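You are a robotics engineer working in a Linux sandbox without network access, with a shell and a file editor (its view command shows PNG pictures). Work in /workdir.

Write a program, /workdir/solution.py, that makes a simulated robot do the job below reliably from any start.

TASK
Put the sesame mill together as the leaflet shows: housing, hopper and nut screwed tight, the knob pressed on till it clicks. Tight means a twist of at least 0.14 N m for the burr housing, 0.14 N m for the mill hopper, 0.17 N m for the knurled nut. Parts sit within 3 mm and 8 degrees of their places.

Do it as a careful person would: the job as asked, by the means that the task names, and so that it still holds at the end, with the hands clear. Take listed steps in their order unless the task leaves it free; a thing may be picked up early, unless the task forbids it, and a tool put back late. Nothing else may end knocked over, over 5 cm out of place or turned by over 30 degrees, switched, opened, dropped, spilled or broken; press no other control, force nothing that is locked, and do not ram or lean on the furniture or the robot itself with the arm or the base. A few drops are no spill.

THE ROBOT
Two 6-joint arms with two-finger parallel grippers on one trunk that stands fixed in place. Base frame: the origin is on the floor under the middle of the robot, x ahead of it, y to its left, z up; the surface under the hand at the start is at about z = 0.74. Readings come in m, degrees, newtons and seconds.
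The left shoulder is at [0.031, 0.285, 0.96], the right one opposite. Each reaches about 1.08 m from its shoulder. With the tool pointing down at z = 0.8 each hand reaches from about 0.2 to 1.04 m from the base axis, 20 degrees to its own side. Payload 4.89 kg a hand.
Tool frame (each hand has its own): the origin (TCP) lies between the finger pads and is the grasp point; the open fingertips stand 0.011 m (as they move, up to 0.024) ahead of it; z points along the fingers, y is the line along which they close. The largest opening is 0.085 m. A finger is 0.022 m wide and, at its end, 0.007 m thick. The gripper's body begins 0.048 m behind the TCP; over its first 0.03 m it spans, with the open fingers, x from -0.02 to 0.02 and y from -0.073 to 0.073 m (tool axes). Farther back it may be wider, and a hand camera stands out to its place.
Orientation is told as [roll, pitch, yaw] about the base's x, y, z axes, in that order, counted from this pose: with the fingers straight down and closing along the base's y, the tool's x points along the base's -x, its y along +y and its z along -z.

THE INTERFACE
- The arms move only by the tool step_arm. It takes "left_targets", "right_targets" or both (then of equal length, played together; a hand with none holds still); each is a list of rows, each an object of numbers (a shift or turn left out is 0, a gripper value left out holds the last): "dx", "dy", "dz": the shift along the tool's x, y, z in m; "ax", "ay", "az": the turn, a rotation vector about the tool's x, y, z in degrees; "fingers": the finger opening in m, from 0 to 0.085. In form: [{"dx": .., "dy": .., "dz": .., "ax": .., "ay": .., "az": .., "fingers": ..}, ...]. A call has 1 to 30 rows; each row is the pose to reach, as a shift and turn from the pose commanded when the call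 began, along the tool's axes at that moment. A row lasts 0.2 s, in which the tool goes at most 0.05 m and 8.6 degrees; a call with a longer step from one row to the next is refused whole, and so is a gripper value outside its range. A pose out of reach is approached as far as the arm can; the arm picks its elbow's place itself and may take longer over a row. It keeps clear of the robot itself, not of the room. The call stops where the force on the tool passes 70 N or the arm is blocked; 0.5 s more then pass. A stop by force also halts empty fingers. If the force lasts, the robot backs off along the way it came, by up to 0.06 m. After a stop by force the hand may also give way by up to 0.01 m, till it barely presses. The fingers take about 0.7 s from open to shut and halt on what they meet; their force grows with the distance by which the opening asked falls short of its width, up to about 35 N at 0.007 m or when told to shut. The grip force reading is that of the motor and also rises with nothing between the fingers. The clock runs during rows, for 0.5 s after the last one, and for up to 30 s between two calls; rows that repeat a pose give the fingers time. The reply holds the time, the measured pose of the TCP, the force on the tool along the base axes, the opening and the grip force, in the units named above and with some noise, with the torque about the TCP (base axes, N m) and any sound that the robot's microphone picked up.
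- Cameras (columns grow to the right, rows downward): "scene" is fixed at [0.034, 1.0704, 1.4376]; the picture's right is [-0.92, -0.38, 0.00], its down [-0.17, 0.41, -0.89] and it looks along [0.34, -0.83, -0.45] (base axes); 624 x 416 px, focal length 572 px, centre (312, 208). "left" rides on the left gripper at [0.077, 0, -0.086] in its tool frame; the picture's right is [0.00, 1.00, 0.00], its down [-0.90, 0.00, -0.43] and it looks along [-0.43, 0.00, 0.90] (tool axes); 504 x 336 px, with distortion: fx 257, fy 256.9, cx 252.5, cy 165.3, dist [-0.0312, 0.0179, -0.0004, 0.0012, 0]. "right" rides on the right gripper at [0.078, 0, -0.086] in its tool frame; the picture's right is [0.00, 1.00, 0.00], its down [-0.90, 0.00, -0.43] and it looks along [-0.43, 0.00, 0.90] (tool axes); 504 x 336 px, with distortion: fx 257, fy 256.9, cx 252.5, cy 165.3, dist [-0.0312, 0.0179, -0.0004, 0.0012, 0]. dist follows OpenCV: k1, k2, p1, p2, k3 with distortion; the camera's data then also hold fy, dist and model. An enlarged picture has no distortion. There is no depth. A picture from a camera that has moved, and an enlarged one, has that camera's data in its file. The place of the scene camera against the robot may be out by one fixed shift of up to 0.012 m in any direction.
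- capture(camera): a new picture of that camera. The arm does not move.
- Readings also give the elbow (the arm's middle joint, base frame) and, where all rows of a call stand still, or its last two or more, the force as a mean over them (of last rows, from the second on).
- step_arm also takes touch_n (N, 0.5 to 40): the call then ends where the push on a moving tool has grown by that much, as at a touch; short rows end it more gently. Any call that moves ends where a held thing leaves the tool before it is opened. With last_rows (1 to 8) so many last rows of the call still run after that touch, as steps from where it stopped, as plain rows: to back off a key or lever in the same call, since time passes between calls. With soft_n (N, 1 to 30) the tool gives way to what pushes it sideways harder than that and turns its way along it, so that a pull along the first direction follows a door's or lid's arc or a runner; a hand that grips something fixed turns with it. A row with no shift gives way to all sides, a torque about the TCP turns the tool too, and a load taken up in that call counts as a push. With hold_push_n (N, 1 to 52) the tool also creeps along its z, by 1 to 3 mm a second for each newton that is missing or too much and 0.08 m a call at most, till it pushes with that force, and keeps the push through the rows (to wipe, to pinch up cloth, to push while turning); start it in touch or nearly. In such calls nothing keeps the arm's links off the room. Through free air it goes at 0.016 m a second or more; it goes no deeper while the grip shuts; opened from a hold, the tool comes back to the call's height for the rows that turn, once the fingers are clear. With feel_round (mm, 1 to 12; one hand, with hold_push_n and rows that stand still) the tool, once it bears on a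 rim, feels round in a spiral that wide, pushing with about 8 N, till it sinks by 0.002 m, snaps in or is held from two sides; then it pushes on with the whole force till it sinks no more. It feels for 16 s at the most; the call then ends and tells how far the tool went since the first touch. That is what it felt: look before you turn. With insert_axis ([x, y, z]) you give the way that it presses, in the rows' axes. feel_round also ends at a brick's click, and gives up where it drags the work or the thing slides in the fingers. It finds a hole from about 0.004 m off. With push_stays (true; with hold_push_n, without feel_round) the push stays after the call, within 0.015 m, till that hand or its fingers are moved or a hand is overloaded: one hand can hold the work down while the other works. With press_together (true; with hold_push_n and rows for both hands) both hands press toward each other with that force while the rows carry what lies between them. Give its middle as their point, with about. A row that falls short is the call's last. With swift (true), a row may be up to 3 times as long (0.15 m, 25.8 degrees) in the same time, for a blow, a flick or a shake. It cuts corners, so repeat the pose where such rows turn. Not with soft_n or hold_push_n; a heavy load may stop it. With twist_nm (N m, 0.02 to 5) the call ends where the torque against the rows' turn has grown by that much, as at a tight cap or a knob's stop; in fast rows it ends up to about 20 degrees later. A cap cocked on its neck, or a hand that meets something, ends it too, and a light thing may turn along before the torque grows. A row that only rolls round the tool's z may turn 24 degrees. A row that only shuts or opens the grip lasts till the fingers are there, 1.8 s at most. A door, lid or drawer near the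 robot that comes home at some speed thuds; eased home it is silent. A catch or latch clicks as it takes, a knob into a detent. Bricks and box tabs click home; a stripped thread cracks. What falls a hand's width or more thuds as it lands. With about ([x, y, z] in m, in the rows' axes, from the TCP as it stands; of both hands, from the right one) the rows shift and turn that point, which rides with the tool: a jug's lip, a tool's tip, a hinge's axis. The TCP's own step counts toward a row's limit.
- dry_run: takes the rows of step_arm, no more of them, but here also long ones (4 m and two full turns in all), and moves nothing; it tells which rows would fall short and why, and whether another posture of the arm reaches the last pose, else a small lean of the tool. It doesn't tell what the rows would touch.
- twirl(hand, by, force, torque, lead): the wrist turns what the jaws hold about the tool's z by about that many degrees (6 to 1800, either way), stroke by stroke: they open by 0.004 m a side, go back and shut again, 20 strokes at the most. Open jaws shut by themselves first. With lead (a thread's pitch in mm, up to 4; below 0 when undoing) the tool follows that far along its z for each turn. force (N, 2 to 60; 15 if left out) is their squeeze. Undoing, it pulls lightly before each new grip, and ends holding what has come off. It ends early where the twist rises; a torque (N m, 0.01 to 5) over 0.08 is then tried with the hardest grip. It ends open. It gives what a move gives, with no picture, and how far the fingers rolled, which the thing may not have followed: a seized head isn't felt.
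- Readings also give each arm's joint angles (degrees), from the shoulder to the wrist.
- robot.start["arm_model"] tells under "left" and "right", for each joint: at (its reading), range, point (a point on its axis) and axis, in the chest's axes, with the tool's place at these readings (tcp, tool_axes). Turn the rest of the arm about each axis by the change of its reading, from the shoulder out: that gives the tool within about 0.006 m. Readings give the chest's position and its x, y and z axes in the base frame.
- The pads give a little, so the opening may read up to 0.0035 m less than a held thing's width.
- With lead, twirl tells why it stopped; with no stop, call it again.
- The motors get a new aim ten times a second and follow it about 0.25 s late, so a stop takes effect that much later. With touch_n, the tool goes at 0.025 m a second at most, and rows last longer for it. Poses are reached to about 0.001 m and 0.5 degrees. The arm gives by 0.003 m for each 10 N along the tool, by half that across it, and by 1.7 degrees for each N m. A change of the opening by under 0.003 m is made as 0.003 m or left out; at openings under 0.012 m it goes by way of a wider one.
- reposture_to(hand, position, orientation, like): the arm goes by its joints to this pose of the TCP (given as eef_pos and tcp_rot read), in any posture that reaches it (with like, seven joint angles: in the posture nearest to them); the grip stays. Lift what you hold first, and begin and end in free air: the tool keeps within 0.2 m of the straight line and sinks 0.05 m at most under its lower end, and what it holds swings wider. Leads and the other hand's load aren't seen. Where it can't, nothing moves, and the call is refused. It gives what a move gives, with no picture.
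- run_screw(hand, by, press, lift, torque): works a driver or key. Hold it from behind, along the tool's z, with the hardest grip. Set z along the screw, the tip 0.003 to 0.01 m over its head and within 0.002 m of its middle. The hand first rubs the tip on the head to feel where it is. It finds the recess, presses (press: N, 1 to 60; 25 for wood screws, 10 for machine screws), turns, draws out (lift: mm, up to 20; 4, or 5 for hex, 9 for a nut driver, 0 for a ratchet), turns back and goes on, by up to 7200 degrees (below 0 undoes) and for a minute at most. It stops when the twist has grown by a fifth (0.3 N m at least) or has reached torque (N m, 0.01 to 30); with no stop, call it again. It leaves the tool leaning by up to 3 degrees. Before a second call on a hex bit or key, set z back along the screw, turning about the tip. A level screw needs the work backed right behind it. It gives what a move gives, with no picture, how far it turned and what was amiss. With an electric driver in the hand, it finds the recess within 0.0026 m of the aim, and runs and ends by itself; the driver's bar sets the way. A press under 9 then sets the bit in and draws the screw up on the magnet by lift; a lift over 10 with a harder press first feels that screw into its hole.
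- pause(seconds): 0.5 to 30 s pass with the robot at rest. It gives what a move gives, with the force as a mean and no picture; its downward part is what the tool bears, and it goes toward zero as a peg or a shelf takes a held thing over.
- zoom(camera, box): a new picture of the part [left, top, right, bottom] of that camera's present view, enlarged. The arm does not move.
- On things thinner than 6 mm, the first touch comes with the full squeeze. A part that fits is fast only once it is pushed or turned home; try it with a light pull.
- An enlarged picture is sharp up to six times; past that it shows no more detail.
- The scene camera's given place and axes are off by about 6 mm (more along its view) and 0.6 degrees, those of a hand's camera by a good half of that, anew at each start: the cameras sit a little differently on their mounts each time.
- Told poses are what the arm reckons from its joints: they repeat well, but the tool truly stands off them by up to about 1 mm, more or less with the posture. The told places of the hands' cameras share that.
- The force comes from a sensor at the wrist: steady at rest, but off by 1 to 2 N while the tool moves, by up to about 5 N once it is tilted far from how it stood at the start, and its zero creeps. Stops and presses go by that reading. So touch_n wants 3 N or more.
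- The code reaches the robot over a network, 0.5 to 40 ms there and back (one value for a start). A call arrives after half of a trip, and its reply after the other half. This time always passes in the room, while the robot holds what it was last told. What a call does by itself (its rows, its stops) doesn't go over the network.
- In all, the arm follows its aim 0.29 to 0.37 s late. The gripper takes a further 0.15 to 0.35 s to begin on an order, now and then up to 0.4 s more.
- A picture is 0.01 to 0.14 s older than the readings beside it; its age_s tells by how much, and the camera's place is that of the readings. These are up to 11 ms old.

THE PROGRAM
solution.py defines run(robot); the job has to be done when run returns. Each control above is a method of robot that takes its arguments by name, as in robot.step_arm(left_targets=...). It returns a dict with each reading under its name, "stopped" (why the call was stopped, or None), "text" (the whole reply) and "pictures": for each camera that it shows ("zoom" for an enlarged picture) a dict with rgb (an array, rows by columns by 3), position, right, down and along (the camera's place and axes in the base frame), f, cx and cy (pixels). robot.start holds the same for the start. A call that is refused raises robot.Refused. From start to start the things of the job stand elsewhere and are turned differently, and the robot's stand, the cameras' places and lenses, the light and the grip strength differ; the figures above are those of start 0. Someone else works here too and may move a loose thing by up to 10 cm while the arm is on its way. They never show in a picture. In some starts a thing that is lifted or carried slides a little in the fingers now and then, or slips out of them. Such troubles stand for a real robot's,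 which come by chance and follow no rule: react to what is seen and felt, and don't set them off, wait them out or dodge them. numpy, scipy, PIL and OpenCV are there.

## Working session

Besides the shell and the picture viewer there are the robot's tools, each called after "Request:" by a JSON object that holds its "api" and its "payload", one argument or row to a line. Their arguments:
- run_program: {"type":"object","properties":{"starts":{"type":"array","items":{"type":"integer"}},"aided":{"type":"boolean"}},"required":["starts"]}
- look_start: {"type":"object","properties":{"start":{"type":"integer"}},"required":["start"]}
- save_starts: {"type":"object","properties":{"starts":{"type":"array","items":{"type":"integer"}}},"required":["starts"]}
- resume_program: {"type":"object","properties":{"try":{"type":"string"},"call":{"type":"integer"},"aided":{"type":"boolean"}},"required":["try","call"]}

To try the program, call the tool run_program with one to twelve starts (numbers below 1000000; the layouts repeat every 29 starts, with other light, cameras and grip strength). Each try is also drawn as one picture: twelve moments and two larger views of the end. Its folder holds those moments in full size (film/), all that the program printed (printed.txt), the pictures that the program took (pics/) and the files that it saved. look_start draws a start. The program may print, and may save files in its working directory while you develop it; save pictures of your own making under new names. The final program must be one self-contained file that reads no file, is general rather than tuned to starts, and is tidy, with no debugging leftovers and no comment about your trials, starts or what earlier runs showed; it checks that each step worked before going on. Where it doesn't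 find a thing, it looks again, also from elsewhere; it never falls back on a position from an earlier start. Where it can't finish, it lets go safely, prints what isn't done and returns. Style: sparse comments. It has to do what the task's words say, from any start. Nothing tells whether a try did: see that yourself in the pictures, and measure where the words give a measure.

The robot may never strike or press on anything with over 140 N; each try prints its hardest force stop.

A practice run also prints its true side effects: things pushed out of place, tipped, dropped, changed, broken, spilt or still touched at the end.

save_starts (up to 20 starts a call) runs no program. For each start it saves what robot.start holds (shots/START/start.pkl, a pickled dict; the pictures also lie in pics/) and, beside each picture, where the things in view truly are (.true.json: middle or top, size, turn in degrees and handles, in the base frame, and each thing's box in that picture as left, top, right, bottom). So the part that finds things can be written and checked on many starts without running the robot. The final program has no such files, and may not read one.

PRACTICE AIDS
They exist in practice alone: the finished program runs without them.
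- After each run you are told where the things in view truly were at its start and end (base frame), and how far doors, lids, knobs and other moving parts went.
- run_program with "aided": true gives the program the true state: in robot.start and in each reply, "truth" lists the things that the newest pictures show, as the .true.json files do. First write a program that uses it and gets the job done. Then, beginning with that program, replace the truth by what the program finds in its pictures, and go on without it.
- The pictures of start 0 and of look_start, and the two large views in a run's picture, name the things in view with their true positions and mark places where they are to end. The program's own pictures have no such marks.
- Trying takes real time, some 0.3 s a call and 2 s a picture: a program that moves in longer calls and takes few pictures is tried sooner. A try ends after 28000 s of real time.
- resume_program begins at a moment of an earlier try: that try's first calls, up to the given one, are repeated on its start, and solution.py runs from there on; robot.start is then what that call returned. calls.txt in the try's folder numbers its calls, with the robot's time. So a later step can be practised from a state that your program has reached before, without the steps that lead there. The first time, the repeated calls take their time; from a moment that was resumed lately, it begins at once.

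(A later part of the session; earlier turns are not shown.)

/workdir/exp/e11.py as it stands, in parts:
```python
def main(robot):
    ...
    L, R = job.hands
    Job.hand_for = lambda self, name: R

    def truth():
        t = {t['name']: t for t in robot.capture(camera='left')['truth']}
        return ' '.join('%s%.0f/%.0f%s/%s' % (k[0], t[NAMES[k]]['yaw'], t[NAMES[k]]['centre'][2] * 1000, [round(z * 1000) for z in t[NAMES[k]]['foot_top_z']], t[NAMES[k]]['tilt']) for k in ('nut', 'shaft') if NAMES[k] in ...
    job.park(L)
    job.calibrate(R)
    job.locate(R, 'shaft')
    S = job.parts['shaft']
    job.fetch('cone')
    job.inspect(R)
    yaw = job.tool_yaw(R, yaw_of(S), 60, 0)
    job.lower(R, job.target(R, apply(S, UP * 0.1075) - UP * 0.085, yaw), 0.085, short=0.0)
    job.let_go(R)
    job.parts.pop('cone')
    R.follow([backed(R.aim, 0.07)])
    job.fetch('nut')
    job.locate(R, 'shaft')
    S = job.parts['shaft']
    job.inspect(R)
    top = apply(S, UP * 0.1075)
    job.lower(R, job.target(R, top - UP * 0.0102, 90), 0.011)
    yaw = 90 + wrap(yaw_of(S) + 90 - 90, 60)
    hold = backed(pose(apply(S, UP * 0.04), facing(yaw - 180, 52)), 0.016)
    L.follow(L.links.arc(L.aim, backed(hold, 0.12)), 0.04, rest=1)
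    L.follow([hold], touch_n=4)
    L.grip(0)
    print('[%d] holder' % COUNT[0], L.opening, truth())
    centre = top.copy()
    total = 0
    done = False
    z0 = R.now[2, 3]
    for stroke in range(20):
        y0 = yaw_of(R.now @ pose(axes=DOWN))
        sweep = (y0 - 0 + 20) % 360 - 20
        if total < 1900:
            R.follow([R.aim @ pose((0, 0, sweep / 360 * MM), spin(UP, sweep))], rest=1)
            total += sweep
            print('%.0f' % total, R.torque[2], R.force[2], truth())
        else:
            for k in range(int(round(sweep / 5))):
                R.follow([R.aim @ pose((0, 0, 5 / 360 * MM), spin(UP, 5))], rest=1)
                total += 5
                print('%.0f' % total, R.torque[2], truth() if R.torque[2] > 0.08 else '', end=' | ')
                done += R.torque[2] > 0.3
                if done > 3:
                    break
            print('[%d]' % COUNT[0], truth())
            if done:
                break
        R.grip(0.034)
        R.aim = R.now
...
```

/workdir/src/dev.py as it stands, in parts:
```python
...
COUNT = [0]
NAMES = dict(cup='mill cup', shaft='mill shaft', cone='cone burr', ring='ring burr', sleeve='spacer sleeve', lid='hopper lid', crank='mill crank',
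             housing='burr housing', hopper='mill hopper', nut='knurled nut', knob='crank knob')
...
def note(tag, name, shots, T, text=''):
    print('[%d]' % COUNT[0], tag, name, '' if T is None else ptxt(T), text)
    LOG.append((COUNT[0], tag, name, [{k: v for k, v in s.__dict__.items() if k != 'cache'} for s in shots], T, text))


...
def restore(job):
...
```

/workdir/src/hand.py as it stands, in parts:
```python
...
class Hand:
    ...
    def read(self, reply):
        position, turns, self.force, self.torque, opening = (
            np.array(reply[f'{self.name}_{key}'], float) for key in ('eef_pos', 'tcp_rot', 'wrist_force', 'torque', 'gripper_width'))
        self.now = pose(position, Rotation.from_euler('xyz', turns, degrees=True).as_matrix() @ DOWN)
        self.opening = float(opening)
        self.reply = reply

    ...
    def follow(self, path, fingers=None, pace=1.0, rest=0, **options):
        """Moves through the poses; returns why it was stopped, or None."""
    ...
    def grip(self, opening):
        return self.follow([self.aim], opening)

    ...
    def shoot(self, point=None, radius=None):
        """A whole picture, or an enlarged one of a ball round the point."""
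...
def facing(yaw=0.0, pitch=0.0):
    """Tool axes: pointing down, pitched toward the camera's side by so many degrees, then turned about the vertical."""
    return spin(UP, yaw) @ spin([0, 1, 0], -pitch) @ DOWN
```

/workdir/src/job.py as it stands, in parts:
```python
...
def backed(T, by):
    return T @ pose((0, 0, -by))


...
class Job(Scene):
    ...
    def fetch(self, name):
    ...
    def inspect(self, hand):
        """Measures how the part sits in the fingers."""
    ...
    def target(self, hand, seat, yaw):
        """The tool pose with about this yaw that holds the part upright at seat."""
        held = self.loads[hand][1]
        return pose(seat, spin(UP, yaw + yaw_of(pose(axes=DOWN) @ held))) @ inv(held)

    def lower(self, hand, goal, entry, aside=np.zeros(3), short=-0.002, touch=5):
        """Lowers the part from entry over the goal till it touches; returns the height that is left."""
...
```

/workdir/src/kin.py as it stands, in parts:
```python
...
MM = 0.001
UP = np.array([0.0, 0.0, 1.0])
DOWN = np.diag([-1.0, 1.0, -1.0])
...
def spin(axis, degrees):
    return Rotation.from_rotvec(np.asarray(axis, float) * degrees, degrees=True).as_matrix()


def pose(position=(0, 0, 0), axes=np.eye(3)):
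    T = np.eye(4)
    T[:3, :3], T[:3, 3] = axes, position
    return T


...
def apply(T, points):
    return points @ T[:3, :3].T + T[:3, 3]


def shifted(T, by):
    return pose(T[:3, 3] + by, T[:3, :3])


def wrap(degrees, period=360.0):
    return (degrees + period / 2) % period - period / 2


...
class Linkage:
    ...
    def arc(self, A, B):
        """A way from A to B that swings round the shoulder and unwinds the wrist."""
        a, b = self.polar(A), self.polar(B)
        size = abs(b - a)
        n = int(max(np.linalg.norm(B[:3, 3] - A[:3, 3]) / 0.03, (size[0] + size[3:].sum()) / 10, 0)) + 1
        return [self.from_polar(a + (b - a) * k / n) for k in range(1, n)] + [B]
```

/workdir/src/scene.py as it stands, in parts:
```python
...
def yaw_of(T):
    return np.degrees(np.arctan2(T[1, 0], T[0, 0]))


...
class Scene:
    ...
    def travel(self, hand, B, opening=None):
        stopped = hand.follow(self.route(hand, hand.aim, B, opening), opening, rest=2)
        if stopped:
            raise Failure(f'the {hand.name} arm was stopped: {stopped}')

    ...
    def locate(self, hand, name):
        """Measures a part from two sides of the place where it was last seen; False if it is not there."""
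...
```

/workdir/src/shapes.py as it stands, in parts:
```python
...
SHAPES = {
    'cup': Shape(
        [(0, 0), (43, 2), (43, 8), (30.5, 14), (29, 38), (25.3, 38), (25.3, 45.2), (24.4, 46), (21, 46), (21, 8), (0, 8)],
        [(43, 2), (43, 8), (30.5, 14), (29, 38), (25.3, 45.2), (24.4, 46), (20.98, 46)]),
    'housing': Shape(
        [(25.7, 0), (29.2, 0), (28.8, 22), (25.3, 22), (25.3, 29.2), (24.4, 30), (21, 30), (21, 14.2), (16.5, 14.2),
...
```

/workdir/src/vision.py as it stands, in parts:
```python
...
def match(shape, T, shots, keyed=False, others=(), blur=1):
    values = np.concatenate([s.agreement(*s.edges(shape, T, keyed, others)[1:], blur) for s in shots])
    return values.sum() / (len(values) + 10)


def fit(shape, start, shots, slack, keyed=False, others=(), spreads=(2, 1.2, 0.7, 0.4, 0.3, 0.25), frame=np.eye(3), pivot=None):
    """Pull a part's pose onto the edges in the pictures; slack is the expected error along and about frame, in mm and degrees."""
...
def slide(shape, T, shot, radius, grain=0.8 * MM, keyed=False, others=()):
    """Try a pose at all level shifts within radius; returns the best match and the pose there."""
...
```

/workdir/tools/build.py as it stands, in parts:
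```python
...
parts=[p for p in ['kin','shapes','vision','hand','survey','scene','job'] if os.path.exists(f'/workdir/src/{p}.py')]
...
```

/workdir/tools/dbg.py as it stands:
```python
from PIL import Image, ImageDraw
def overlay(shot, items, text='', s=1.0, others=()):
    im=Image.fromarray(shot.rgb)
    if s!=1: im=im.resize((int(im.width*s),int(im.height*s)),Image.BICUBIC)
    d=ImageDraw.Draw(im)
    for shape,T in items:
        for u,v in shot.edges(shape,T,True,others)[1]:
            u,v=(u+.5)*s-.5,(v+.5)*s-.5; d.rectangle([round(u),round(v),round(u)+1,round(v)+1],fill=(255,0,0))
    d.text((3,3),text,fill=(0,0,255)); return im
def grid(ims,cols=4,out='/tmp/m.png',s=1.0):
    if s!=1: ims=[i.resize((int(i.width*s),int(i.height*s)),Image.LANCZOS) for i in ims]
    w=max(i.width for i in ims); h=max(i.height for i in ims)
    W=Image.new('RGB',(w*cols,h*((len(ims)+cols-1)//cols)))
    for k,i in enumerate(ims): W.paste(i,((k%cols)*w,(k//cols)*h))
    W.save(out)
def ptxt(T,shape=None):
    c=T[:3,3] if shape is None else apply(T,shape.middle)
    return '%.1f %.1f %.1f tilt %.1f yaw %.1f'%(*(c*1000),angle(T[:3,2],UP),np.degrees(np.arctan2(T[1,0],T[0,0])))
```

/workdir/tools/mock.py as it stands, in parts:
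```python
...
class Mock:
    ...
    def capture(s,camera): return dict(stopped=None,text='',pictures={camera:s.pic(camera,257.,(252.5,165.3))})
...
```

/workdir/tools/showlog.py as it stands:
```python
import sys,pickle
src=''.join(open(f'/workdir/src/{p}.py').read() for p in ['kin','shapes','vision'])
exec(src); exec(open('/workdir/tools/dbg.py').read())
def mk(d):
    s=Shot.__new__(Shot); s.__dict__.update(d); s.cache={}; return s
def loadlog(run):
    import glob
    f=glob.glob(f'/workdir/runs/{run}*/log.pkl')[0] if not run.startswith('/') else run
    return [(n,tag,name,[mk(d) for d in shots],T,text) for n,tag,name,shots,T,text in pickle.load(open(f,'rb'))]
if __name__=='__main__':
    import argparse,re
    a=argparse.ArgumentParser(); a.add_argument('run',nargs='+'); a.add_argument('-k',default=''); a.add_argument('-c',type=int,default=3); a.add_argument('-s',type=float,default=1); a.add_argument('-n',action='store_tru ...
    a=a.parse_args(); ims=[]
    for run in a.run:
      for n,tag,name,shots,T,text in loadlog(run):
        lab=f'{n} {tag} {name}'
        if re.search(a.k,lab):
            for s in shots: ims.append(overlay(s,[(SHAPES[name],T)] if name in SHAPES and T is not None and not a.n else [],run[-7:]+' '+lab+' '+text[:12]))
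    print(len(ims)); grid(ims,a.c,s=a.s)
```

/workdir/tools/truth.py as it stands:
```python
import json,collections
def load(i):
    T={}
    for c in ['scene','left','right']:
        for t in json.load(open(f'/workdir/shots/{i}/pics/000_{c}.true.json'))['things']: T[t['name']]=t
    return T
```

```bash
cd /workdir && head -c 3500 runs/025_start18/printed.txt
```

```text
calibrate right 7 [ -1.71   0.55  -0.74   1.08   1.14  -1.84 622.89 -77.56 785.8 ] 0.237
[20] locate shaft (639.9 158.9 749.1 t0.0>-112 y28.2) match 0.70 free (640.0 159.0 749.2 t0.1>-121 y-0.0)
[24] locate cone (606.4 292.6 749.5 t0.0>-7 y-22.8) match 0.50 free (605.9 292.8 749.9 t1.2>-33 y-0.0)
[33] gripped cone 0.0181 merit 19.6 (605.8 292.3 788.2 t0.1>-173 y7.2)
[35] held cone (606.9 292.4 771.8 t2.4>-2 y-22.7) match 0.47 (0.6 0.2 -38.7 t0.1>-0 y-30.0) -> (1.0 -0.1 -41.1 t2.5>-10 y-29.8)
[40] lowered cone left -0.0 [0.9 1.1 0.9]
[47] locate nut (570.5 -325.3 748.3 t0.0>168 y-0.0) match 0.77 free (570.9 -325.5 748.2 t2.0>154 y-0.0)
[56] gripped nut 0.0237 merit 20.2 (570.5 -325.4 775.8 t0.4>-180 y0.1)
[61] locate shaft (635.2 158.7 751.5 t0.0>-79 y-21.3) match 0.29 free (634.8 159.4 749.6 t3.1>-7 y0.0)
[62] held nut (599.7 159.5 902.1 t2.4>179 y-0.0) match 0.57 (-0.2 0.1 -27.5 t0.4>0 y-0.1) -> (0.8 -0.3 -27.6 t1.9>178 y-0.1)
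[67] STOP stopped in row 1 (right hand): the force on the tool changed by as much as was asked; the commanded pose now lies on the row's line, as far along as the tool got
[67] lowered nut left 6.8 [0.4 0.1 1.2]
[70] holder 0.0181 n-80/865[856, 873]/2 s-92/803[748, 857]/6
90 0.0 0.2 n-170/865[856, 874]/2 s-92/803[748, 857]/5
[74] SOUND heard: thud
250 0.01 0.2 n92/748[740, 756]/0 s-92/803[748, 857]/5
410 0.0 0.5 n92/748[740, 756]/0 s-92/803[748, 857]/5
570 0.0 -0.1 n92/748[740, 756]/0 s-92/803[748, 857]/5
730 0.0 0.3 n92/748[740, 756]/0 s-92/803[748, 857]/5
890 -0.04 0.1 n92/748[740, 756]/0 s-92/803[748, 857]/4
1050 0.01 1.0 n92/748[740, 756]/0 s-92/803[748, 857]/4
1210 0.02 -0.2 n92/748[740, 756]/0 s-93/803[748, 857]/4
1370 0.03 2.9 n92/748[740, 756]/0 s-93/803[749, 857]/3
1530 -0.01 3.4 n92/748[740, 756]/0 s-93/803[749, 857]/3
1690 0.01 2.6 n92/748[740, 756]/0 s-94/803[749, 857]/2
[138] STOP stopped in row 10 (right hand): the held thing left the tool; the commanded pose is now the measured one
1850 0.0 3.2 n92/748[740, 756]/0 s-94/803[749, 857]/2
[144] STOP stopped in row 21 (right hand): the held thing left the tool; the commanded pose is now the measured one
2010 -0.01 1.4 n92/748[740, 756]/0 s-109/803[749, 857]/2
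2015 -0.02  | 2020 0.0  | 2025 -0.02  | 2030 0.02  | 2035 0.0  | 2040 0.01  | 2045 -0.01  | 2050 -0.02  | 2055 0.0  | 2060 -0.01  | 2065 0.03  | 2070 -0.01  | 2075 0.0  | 2080 0.0  | 2085 -0.01  | 2090 0.03  | 2095 0.01  | 2100 0.01  | 2105 0.0  | 2110 0.01  | 2115 0.0  | 2120 -0.01  | 2125 0.02  | 2130 0.0  | 2135 0.0  | 2140 0.0  | 2145 0.01  | 2150 0.0  | 2155 0.01  | 2160 0.0  | 2165 0.0  | 2170 -0.02  | [181] n92/748[740, 756]/0 s-107/803[749, 857]/1
2175 0.0  | 2180 0.01  | 2185 0.05  | 2190 0.01  | 2195 0.02  | 2200 0.02  | 2205 0.01  | 2210 0.05  | 2215 0.03  | 2220 0.04  | 2225 0.04  | 2230 0.03  | 2235 0.04  | 2240 0.03  | 2245 0.02  | 2250 0.03  | 2255 0.04  | 2260 0.03  | 2265 0.04  | 2270 0.01  | 2275 0.04  | 2280 0.0  | 2285 0.02  | 2290 0.05  | 2295 0.02  | 2300 -0.02  | 2305 -0.01  | 2310 -0.03  | 2315 -0.03  | 2320 -0.02  | 2325 -0.03  | 2330 -0.03  | [218] n92/748[740, 756]/0 s-138/803[749, 857]/1
2335 -0.01  | 2340 0.01  | 2345 -0.01  | 2350 0.0  | 2355 0.01  | 2360 0.01  | 2365 0.03  | 2370 0.0  | 2375 0.03  | 2380 0.03  | 2385 0.04  | 2390 0.04  | 2395 0.04  | 2400 0.03  | 2405 0.03  | 2410 0.04  | 2415 0.03  | 2420 0.03  | 2425 0.03  | 2430 0.02  | 2435 0.01  | 2440 0.04  | 2445 0.04  | 2450 0.04  | 2455 0.02  | 2460 0.02  | 2465 0.03  | 2470 0.04  | 2475 0.03  | 2480 0.03  | 
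```

```bash
cd /workdir && python - <<'E'
s=open('exp/e11.py').read()
old=s[s.index("    job.locate(R, 'shaft')\n    S = job.parts['shaft']\n    job.inspect(R)\n    top"):s.index("    centre = top.copy()")]
new='''    yaw = 90 + wrap(yaw_of(S) + 90 - 90, 60)
    hold = backed(pose(apply(S, UP * 0.04), facing(yaw - 180, 52)), 0.016)
    L.follow(L.links.arc(L.aim, backed(hold, 0.12)), 0.04, rest=1)
    L.follow([hold], touch_n=4)
    L.grip(0)
    print('[%d] holder' % COUNT[0], L.opening, truth())
    top = apply(S, UP * 0.1075)
    axes = facing(90)
    job.travel(R, pose(top + UP * 0.05 - axes @ [0.058, 0, 0], axes))
    shot = R.shoot(top, 0.02)
    shape = SHAPES['tip']
    T = slide(shape, S, shot, 0.012, 0.25 * MM)[1]
    T = fit(shape, T, [shot], [1, 1, 0.1, 0.05, 0.05, 0.1], spreads=(0.5, 0.3, 0.2))
    note('tip', 'tip', [shot], T, 'match %.2f' % match(shape, T, [shot]))
    top = apply(T, UP * 0.1075)
    job.inspect(R)
    job.lower(R, job.target(R, top - UP * 0.0102, 90), 0.011)
    print(truth())
'''
s=s.replace(old,new).replace("print('%.0f' % total, R.torque[2], truth() if R.torque[2] > 0.08 else '', end=' | ')","print('%.0f' % total, R.torque[2], truth() if R.torque[2] > 0.08 else '', end='|')").replace("range(20)","range(17)")
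s=s.replace("            print('%.0f' % total, R.torque[2], R.force[2], truth())\n","            print('%.0f' % total, R.torque[2], R.force[2], truth())\n            assert '/8' in truth()[:7]\n")
open('exp/e11.py','w').write(s)
E
python tools/build.py --exp exp/e11.py
```

```text
(no output)
```

Request:
{"api": "run_program", "payload": {
  "starts": [18],
  "aided": true
}}

```text
start 18: the program ran to its end; ended at 386 s after 307 calls; force stops 0; side effects: sm cone is still touched; sm nut is still touched; picture: runs/026_start18/film.png
truly, at the start (base frame, m): mill cup middle [0.623, -0.077, 0.763], turned 54.0 degrees; mill shaft middle [0.64, 0.159, 0.803], turned -94.0 degrees; cone burr middle [0.607, 0.293, 0.762], turned -23.0 degrees; ring burr middle [0.748, 0.255, 0.752], turned 77.0 degrees; spacer sleeve middle [0.501, 0.447, 0.762], turned -14.0 degrees; hopper lid middle [0.498, -0.432, 0.757], turned 4.0 degrees; mill crank middle [0.664, -0.311, 0.768], turned -94.0 degrees; burr housing middle [0.462, 0.237, 0.764], turned 163.0 degrees; mill hopper middle [0.68, -0.442, 0.774], turned 82.0 degrees; knurled nut middle [0.571, -0.325, 0.757], turned -170.0 degrees; crank knob middle [0.676, -0.206, 0.752], turned -54.0 degrees; crank board middle [0.571, -0.343, 0.749], turned -94.0 degrees; burr board middle [0.556, 0.246, 0.752], turned -94.0 degrees; mill leaflet middle [0.855, -0.01, 0.873], turned -91.0 degrees
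truly, at the end (base frame, m): mill cup middle [0.623, -0.077, 0.763], turned 54.0 degrees; mill shaft middle [0.64, 0.159, 0.803], turned -93.0 degrees; cone burr middle [0.639, 0.16, 0.776], turned -32.0 degrees; ring burr middle [0.748, 0.255, 0.752], turned 77.0 degrees; spacer sleeve middle [0.501, 0.447, 0.762], turned -14.0 degrees; hopper lid middle [0.498, -0.432, 0.757], turned 4.0 degrees; mill crank middle [0.664, -0.311, 0.768], turned -94.0 degrees; burr housing middle [0.462, 0.237, 0.764], turned 164.0 degrees; mill hopper middle [0.68, -0.442, 0.774], turned 82.0 degrees; knurled nut middle [0.633, 0.172, 0.824], turned -131.0 degrees; crank knob middle [0.676, -0.206, 0.752], turned -54.0 degrees; burr board middle [0.555, 0.247, 0.752], turned -94.0 degrees; mill leaflet middle [0.855, -0.01, 0.873], turned -91.0 degrees
 857]/4
890 -0.01 -0.2 n-131/824[813, 835]/11 s-93/803[748, 857]/5
1050 0.0 -0.1 n-131/824[813, 835]/10 s-93/803[748, 857]/5
1210 0.0 -0.1 n-130/824[815, 833]/3 s-94/803[748, 857]/4
1370 -0.02 0.6 n-131/824[813, 835]/11 s-93/803[748, 857]/5
1530 0.02 1.1 n-130/824[815, 833]/3 s-93/803[748, 857]/3
1690 0.04 1.8 n-130/824[815, 833]/3 s-93/803[748, 857]/3
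1850 0.03 1.6 n-130/824[812, 835]/12 s-93/803[748, 857]/5
2010 0.07 1.6 n-130/824[814, 833]/5 s-93/803[748, 857]/3
2015 -0.01 |2020 -0.02 |2025 0.0 |2030 0.01 |2035 -0.02 |2040 0.01 |2045 -0.01 |2050 0.0 |2055 -0.03 |2060 0.01 |2065 -0.01 |2070 0.0 |2075 -0.02 |2080 0.01 |2085 0.0 |2090 -0.01 |2095 0.01 |2100 0.03 |2105 0.09 n-131/824[814, 834]/6 s-93/803[748, 857]/4|2110 0.18 n-131/824[814, 834]/5 s-93/803[748, 857]/4|2115 0.03 |2120 0.05 |2125 0.03 |2130 0.04 |2135 0.03 |2140 0.02 |2145 0.01 |2150 0.05 |2155 0.03 |2160 0.03 |2165 0.04 |2170 0.04 |[195] n-131/824[814, 834]/7 s-93/803[748, 857]/3
2175 -0.02 |2180 0.0 |2185 -0.01 |2190 0.01 |2195 0.0 |2200 -0.01 |2205 -0.03 |2210 0.01 |2215 -0.04 |2220 0.0 |2225 0.0 |2230 0.02 |2235 0.0 |2240 -0.02 |2245 -0.01 |2250 -0.02 |2255 -0.02 |2260 0.07 |2265 0.1 n-131/824[815, 833]/3 s-93/803[749, 857]/3|2270 0.21 n-131/824[815, 833]/3 s-93/803[749, 857]/4|2275 0.29 n-131/824[815, 833]/3 s-93/803[749, 857]/4|2280 0.05 |2285 0.04 |2290 0.05 |2295 0.02 |2300 0.02 |2305 0.04 |2310 0.05 |2315 0.08 |2320 0.07 |2325 0.04 |2330 0.03 |[235] n-130/824[814, 833]/4 s-93/803[749, 857]/3
2335 -0.02 |2340 0.02 |2345 0.01 |2350 0.01 |2355 0.0 |2360 0.0 |2365 -0.01 |2370 0.01 |2375 0.0 |2380 0.0 |2385 0.01 |2390 -0.01 |2395 -0.01 |2400 0.0 |2405 0.0 |2410 0.0 |2415 0.01 |2420 0.08 |2425 0.15 n-131/824[816, 833]/2 s-93/803[749, 857]/3|2430 0.24 n-131/824[815, 833]/2 s-93/803[749, 857]/4|2435 0.31 n-131/824[815, 833]/2 s-93/803[748, 857]/4|2440 0.39 n-131/824[815, 833]/3 s-93/803[748, 857]/4|2445 0.48 n-131/824[815, 833]/3 s-93/803[748, 857]/5|2450 0.05 |2455 0.03 |2460 0.04 |2465 0.08 |2470 0.08 |2475 0.08 |2480 0.09 n-131/824[815, 833]/4 s-93/803[749, 857]/2|2485 0.05 |2490 0.06 |[278] n-131/824[815, 833]/4 s-93/803[749, 857]/2
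back 0.01 n-131/824[81 | back -0.06 n-130/824[81 | back -0.07 n-130/824[81 | back -0.08 n-130/824[81 | back -0.04 n-131/824[81 | back -0.1 n-130/824[81 | back -0.11 n-130/824[81 | back -0.1 n-130/824[81 | back -0.07 n-130/824[81 | back -0.12 n-130/824[81 | back -0.07 n-130/824[81 | back -0.06 n-130/824[81 | back -0.03 n-131/824[81 | back -0.01 n-131/824[81 |
```

```bash
cd /workdir && head -c 1800 runs/026_start18/printed.txt; python tools/showlog.py 026 -k 'tip|held nut' -c 2
```

```text
calibrate right 7 [ -1.42   1.    -1.59   1.66   0.42  -2.61 622.87 -77.54 786.38] 0.125
[20] locate shaft (639.9 159.2 750.0 t0.0>-122 y27.5) match 0.69 free (639.9 159.2 750.1 t0.0>1 y-0.0)
[24] locate cone (606.7 293.0 749.7 t0.0>-6 y-22.9) match 0.52 free (606.2 293.1 749.9 t1.1>-18 y0.0)
[33] gripped cone 0.0181 merit 19.5 (606.5 293.9 788.4 t0.2>-110 y7.0)
[35] held cone (606.8 293.0 772.4 t2.5>4 y-22.9) match 0.50 (0.1 -1.0 -38.7 t0.2>63 y-29.9) -> (0.2 -0.1 -40.7 t2.6>1 y-29.8)
[40] lowered cone left -0.5 [ 0.  -0.1  0.7]
[47] locate nut (571.3 -325.1 747.8 t0.0>-172 y-0.0) match 0.62 free (572.2 -325.2 747.2 t3.2>173 y0.0)
[56] gripped nut 0.0237 merit 20.2 (571.3 -325.4 775.4 t0.3>-135 y0.1)
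[60] holder 0.0181 n-170/782[774, 790]/1 s-94/803[749, 856]/0
[63] tip tip (628.9 168.4 750.0 t0.0>22 y27.5) match -0.07
[64] held nut (644.9 209.5 879.3 t1.0>-136 y90.4) match 0.58 (-0.1 0.2 -27.6 t0.3>45 y-0.1) -> (0.4 -0.1 -26.6 t2.0>169 y-0.1)
[69] STOP stopped in row 2 (right hand): the force on the tool changed by as much as was asked; the commanded pose now lies on the row's line, as far along as the tool got
[69] lowered nut left 3.9 [ 1.3  1.5 -0.9]
n-80/860[851, 869]/2 s-93/803[749, 857]/2
90 0.04 2.2 n-170/861[852, 870]/2 s-93/803[749, 857]/1
250 -0.01 0.0 n-133/827[814, 839]/22 s-93/803[749, 857]/2
410 0.0 -0.3 n-134/824[814, 834]/6 s-92/803[748, 857]/4
570 0.0 0.6 n-133/824[814, 834]/6 s-92/803[748, 857]/4
730 0.0 -0.1 n-132/824[813, 835]/10 s-93/803[748, 857]/4
890 -0.01 -0.2 n-131/824[813, 835]/11 s-93/803[748, 857]/5
1050 0.0 -0.1 n-131/824[813, 835]/10 s-93/803[748, 857]/5
1210 0.0 -0.1 n-130/824[815, 833]/3 s-94/803[748, 857]/4
1370 -0.02 0.6 n-131/824[813, 835]/11 s-93/803[748, 857]/5
1530 0.02 1.1 n-130/824[815, 833]/3 s-93/803[748, 857]/3
1690 0.04 1.82
```

View /tmp/m.png

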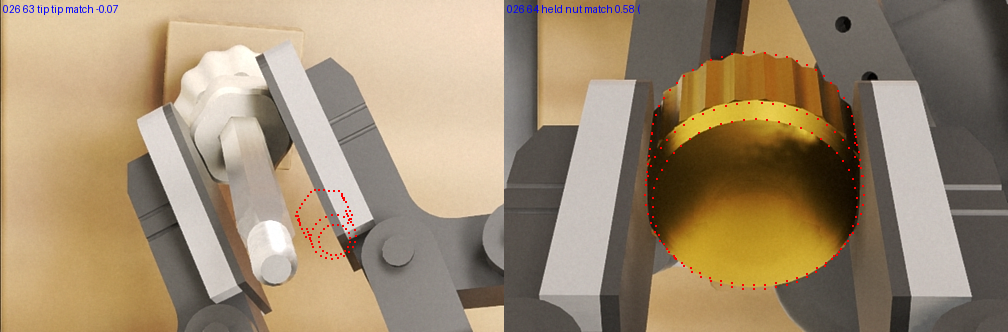

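```bash
cd /workdir && python - <<'E'
s=open('exp/e11.py').read()
old=s[s.index("    axes = facing(90)\n"):s.index("    job.lower(R, job.target(R, top - UP * 0.0102, 90), 0.011)")]
s=s.replace(old,"")
s=s.replace("    job.fetch('nut')\n","    job.fetch('nut')\n    job.inspect(R)\n").replace("assert '/8' in truth()[:7]","assert '/85' in truth()[:10] or '/86' in truth()[:10]")
open('exp/e11.py','w').write(s)
E
python tools/build.py --exp exp/e11.py
```

```text
(no output)
```

Request:
{"api": "run_program", "payload": {
  "starts": [18],
  "aided": true
}}

```text
start 18: the program ran to its end; ended at 423 s after 333 calls; force stops 0; side effects: sm cone is still touched; sm nut is still touched; picture: runs/027_start18/film.png
truly, at the start (base frame, m): mill cup middle [0.623, -0.077, 0.763], turned 54.0 degrees; mill shaft middle [0.64, 0.159, 0.803], turned -94.0 degrees; cone burr middle [0.607, 0.293, 0.762], turned -23.0 degrees; ring burr middle [0.748, 0.255, 0.752], turned 77.0 degrees; spacer sleeve middle [0.501, 0.447, 0.762], turned -14.0 degrees; hopper lid middle [0.498, -0.432, 0.757], turned 4.0 degrees; mill crank middle [0.664, -0.311, 0.768], turned -94.0 degrees; burr housing middle [0.462, 0.237, 0.764], turned 163.0 degrees; mill hopper middle [0.68, -0.442, 0.774], turned 82.0 degrees; knurled nut middle [0.571, -0.325, 0.757], turned -170.0 degrees; crank knob middle [0.676, -0.206, 0.752], turned -54.0 degrees; crank board middle [0.571, -0.343, 0.749], turned -94.0 degrees; burr board middle [0.556, 0.246, 0.752], turned -94.0 degrees; mill leaflet middle [0.855, -0.01, 0.873], turned -91.0 degrees
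truly, at the end (base frame, m): mill cup middle [0.623, -0.077, 0.763], turned 54.0 degrees; mill shaft middle [0.639, 0.16, 0.803], turned -161.0 degrees; cone burr middle [0.639, 0.16, 0.776], turned -36.0 degrees; ring burr middle [0.748, 0.255, 0.752], turned 77.0 degrees; spacer sleeve middle [0.501, 0.447, 0.762], turned -14.0 degrees; hopper lid middle [0.498, -0.432, 0.757], turned 4.0 degrees; mill crank middle [0.664, -0.311, 0.768], turned -94.0 degrees; burr housing middle [0.462, 0.237, 0.764], turned 163.0 degrees; mill hopper middle [0.68, -0.442, 0.774], turned 82.0 degrees; knurled nut middle [0.638, 0.161, 0.854], turned -135.0 degrees; crank knob middle [0.676, -0.206, 0.752], turned -54.0 degrees; burr board middle [0.556, 0.246, 0.752], turned -94.0 degrees; mill leaflet middle [0.855, -0.01, 0.873], turned -91.0 degrees
]/0
730 0.01 0.3 n-86/858[849, 866]/0 s-110/803[749, 856]/0
890 0.01 -0.1 n115/857[849, 866]/0 s-110/803[749, 856]/0
1050 0.03 0.6 n-43/857[848, 865]/1 s-110/803[749, 856]/1
1210 0.01 -0.1 n158/856[848, 865]/0 s-110/803[749, 856]/0
1370 0.04 0.6 n-1/856[848, 864]/0 s-110/803[749, 856]/0
1530 0.03 1.0 n-159/855[847, 864]/1 s-110/803[749, 857]/1
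1690 0.03 0.6 n42/855[847, 863]/0 s-110/803[749, 856]/0
1850 0.02 0.0 n-117/855[846, 863]/0 s-111/803[749, 856]/0
2010 0.01 0.4 n84/854[846, 863]/0 s-110/803[749, 856]/0
2015 0.01 |2020 -0.01 |2025 -0.01 |2030 0.02 |2035 0.03 |2040 0.0 |2045 0.0 |2050 0.0 |2056 0.02 |2060 0.02 |2066 0.02 |2070 0.02 |2076 0.03 |2080 0.02 |2086 0.03 |2090 0.03 |2096 0.04 |2100 0.03 |2106 0.03 |2110 0.01 |2116 0.02 |2120 0.02 |2126 0.01 |2130 0.03 |2136 0.02 |2140 0.01 |2146 0.01 |2150 0.03 |2156 0.0 |2160 0.02 |2166 0.04 |2170 0.03 |[189] n-74/854[845, 862]/1 s-111/803[749, 857]/1
2176 0.03 |2180 0.04 |2186 0.05 |2190 0.02 |2196 0.03 |2200 -0.02 |2206 -0.03 |2210 0.01 |2216 -0.02 |2220 -0.01 |2226 -0.01 |2230 0.01 |2236 0.0 |2240 0.01 |2246 0.04 |2250 0.04 |2256 -0.01 |2260 -0.03 |2266 -0.04 |2270 -0.01 |2276 -0.02 |2280 -0.02 |2286 0.01 |2290 -0.02 |2296 -0.01 |2300 0.04 |2306 0.03 |2310 0.04 |2316 0.03 |2320 -0.03 |2326 -0.05 |2330 -0.03 |[226] n128/854[845, 862]/1 s101/803[749, 857]/1
2336 0.0 |2340 0.01 |2346 -0.01 |2350 -0.01 |2356 0.01 |2360 0.01 |2366 0.05 |2370 0.04 |2376 0.03 |2380 -0.03 |2386 -0.03 |2390 -0.02 |2396 0.0 |2400 -0.02 |2406 -0.04 |2410 0.0 |2416 -0.01 |2420 0.01 |2426 0.04 |2430 0.06 |2436 -0.01 |2440 -0.03 |2446 -0.04 |2450 0.0 |2456 0.0 |2460 -0.02 |2466 0.01 |2470 -0.02 |2476 -0.01 |2480 0.0 |2486 0.04 |2490 0.06 |[263] n-33/854[845, 862]/0 s-59/803[749, 856]/0
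2496 0.04 |2500 0.03 |2506 0.0 |2510 -0.02 |2516 -0.05 |2520 -0.01 |2526 0.0 |2530 0.03 |2536 -0.01 |2540 0.0 |2546 -0.03 |2550 0.03 |2556 0.02 |2560 0.02 |2566 -0.02 |2570 -0.04 |2576 -0.03 |2580 -0.02 |2586 -0.01 |2590 -0.02 |2596 0.0 |2600 -0.02 |2606 0.0 |2610 0.01 |2616 0.02 |2620 0.02 |2626 -0.01 |2630 -0.05 |2636 -0.02 |2640 -0.02 |2646 0.0 |2650 -0.03 |[300] n174/854[845, 862]/0 s149/803[749, 856]/0
back -0.01 n179/854[845 | back 0.0 n-176/854[84 | back -0.03 n-171/854[84 | back -0.08 n-166/854[84 | back -0.03 n-161/854[84 | back 0.0 n-157/854[84 | back 0.0 n-151/854[84 | back 0.01 n-147/854[84 | back 0.0 n-142/854[84 | back -0.02 n-137/854[84 | back -0.01 n-136/854[84 | back 0.0 n-136/854[84 | back 0.0 n-135/854[84 | back -0.01 n-135/854[84 |
```

```bash
cd /workdir
cat > exp/e12.py <<'E'
def main(robot):
    job = Job(robot)
    print([l for l in robot.start['text'].split('\n') if not l.startswith(('left', 'right', 'chest'))])
    restore(job)
    L, R = job.hands
    direction = yaw_of(job.parts['crank'])
    hold = backed(pose(apply(job.parts['crank'], np.array([0.057, 0, 0.0])), facing(direction - 180, 52)), 0.014)
    job.travel(L, backed(hold, 0.05), 0.04)
    L.follow([hold], touch_n=4)
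    L.grip(0.016)
    centre = (R.now @ job.loads[R][1])[:3, 3]

    def truth():
        t = {t['name']: t for t in robot.capture(camera='left')['truth']}
        return ' '.join('%s%.0f/%.0f%s/%s' % (k[0], t[NAMES[k]]['yaw'], t[NAMES[k]]['centre'][2] * 1000, [round(z * 1000) for z in t[NAMES[k]]['foot_top_z']], t[NAMES[k]]['tilt']) for k in ('nut', 'shaft', 'crank') if NAMES[k] in t)

    def pull(tag):
        print(tag, truth())
        A = R.aim
        R.follow([shifted(A, UP * 0.0025)], rest=2)
        print('   pulled', truth(), R.force[2])
        R.follow([A], rest=1)
    total = 0
    z0 = R.now[2, 3]
    pull(0)
    for sweeps, start in (((90,), 160), ((160,), 160), ((160,), 0), ((-80, -80), 0), ((-80, -80), 0), ((-40, -30, -20, -20, -20), None)):
        for sweep in sweeps:
            R.follow([R.aim @ pose((0, 0, sweep / 360 * MM), spin(UP, sweep))], rest=1)
            total += sweep
            if sweep < 0:
                pull(total)
        if start is None:
            break
        R.grip(0.034)
        R.aim = R.now
        here = pose((*centre[:2], z0 - total / 360 * MM), facing(yaw_of(R.now @ pose(axes=DOWN))))
        R.follow([here, pose(here[:3, 3], facing(80)), pose(here[:3, 3], facing(start))], rest=1)
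        R.grip(0)
E
python tools/build.py --exp exp/e12.py --state runs/014_start18/state_nut_on.pkl
```

```text
(no output)
```

Request:
{"api": "resume_program", "payload": {
  "try": "014_start18",
  "call": 307,
  "aided": true
}}

```text
start 18: the program ran to its end; ended at 582 s after 70 calls; force stops 0; side effects: sm crank is still touched; sm nut is still touched; picture: runs/028_start18/film.png
truly, at the start (base frame, m): mill cup middle [0.623, -0.077, 0.763], turned 54.0 degrees; mill shaft middle [0.64, 0.159, 0.803], turned -94.0 degrees; cone burr middle [0.607, 0.293, 0.762], turned -23.0 degrees; ring burr middle [0.748, 0.255, 0.752], turned 77.0 degrees; spacer sleeve middle [0.501, 0.447, 0.762], turned -14.0 degrees; hopper lid middle [0.498, -0.432, 0.757], turned 4.0 degrees; mill crank middle [0.664, -0.311, 0.768], turned -94.0 degrees; burr housing middle [0.462, 0.237, 0.764], turned 163.0 degrees; mill hopper middle [0.68, -0.442, 0.774], turned 82.0 degrees; knurled nut middle [0.571, -0.325, 0.757], turned -170.0 degrees; crank knob middle [0.676, -0.206, 0.752], turned -54.0 degrees; crank board middle [0.571, -0.343, 0.749], turned -94.0 degrees; burr board middle [0.556, 0.246, 0.752], turned -94.0 degrees; mill leaflet middle [0.855, -0.01, 0.873], turned -91.0 degrees
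truly, at the end (base frame, m): mill cup middle [0.626, -0.076, 0.763], turned 58.0 degrees; mill shaft middle [0.626, -0.075, 0.833], turned -69.0 degrees; cone burr middle [0.626, -0.076, 0.806], turned -10.0 degrees; ring burr middle [0.626, -0.076, 0.804], turned -10.0 degrees; spacer sleeve middle [0.626, -0.075, 0.841], turned 14.0 degrees; hopper lid middle [0.626, -0.076, 0.852], turned 3.0 degrees; mill crank middle [0.624, -0.042, 0.872], turned 94.0 degrees; burr housing middle [0.626, -0.076, 0.793], turned -10.0 degrees; mill hopper middle [0.626, -0.076, 0.825], turned -94.0 degrees; knurled nut middle [0.626, -0.074, 0.89], turned -38.0 degrees; crank knob middle [0.676, -0.206, 0.752], turned -54.0 degrees; mill leaflet middle [0.855, -0.01, 0.873], turned -91.0 degrees; burr board middle [0.556, 0.246, 0.752], turned -94.0 degrees; crank board middle [0.571, -0.343, 0.749], turned -94.0 degrees
['t: 489.9', "stopped in row 2 (right hand): the force on the tool changed by as much as was asked; the commanded pose now lies on the row's line, as far along as the tool got"]
0 n-79/890[881, 898]/1 s-90/833[779, 887]/1 c91/869[853, 885]/9
   pulled n-79/892[883, 901]/1 s-90/835[781, 889]/1 c91/871[855, 887]/9 -1.5
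330 n-46/889[880, 897]/0 c94/870[857, 884]/6
   pulled n-46/891[882, 899]/0 c94/872[858, 886]/6 -1.9
250 n34/889[881, 898]/1 s-77/833[779, 887]/1 c95/871[859, 884]/5
   pulled n34/890[882, 899]/1 s-77/834[780, 888]/1 c95/872[860, 885]/4 -1.5
170 n112/889[881, 898]/1 c94/872[861, 883]/2
   pulled n112/890[882, 899]/1 s-73/834[780, 888]/1 c94/873[862, 884]/2 -2.5
90 n-167/889[881, 898]/1 s-69/833[779, 887]/1 c94/872[863, 882]/1
   pulled n-168/891[882, 899]/1 s-69/834[780, 888]/1 c94/874[864, 884]/1 -1.8
50 n-127/890[881, 898]/1 s-68/833[779, 887]/1 c95/872[862, 882]/1
   pulled n-127/891[882, 900]/1 s-68/834[780, 888]/1 c95/874[863, 884]/1 -1.9
20 n-97/890[881, 898]/1 s-68/833[779, 887]/1 c95/872[862, 882]/1
   pulled n-97/891[883, 900]/1 s-68/835[781, 889]/1 c95/874[863, 884]/2 -2.4
0 n-78/890[881, 898]/1 s-67/833[779, 887]/1 c95/872[862, 883]/2
   pulled n-78/891[882, 900]/2 s-68/834[780, 888]/2 c94/873[863, 884]/2 -1.2
-20 n-58/890[881, 898]/1 s-67/833[779, 887]/1 c94/872[862, 883]/2
   pulled n-58/891[882, 900]/1 s-67/834[780, 888]/1 c94/873[863, 884]/2 -1.7
-40 n-38/890[881, 899]/2 s-68/833[779, 887]/1 c94/872[862, 882]/2
   pulled n-38/892[883, 900]/2 s-69/833[779, 887]/1 c94/872[862, 883]/2 -1.1
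```

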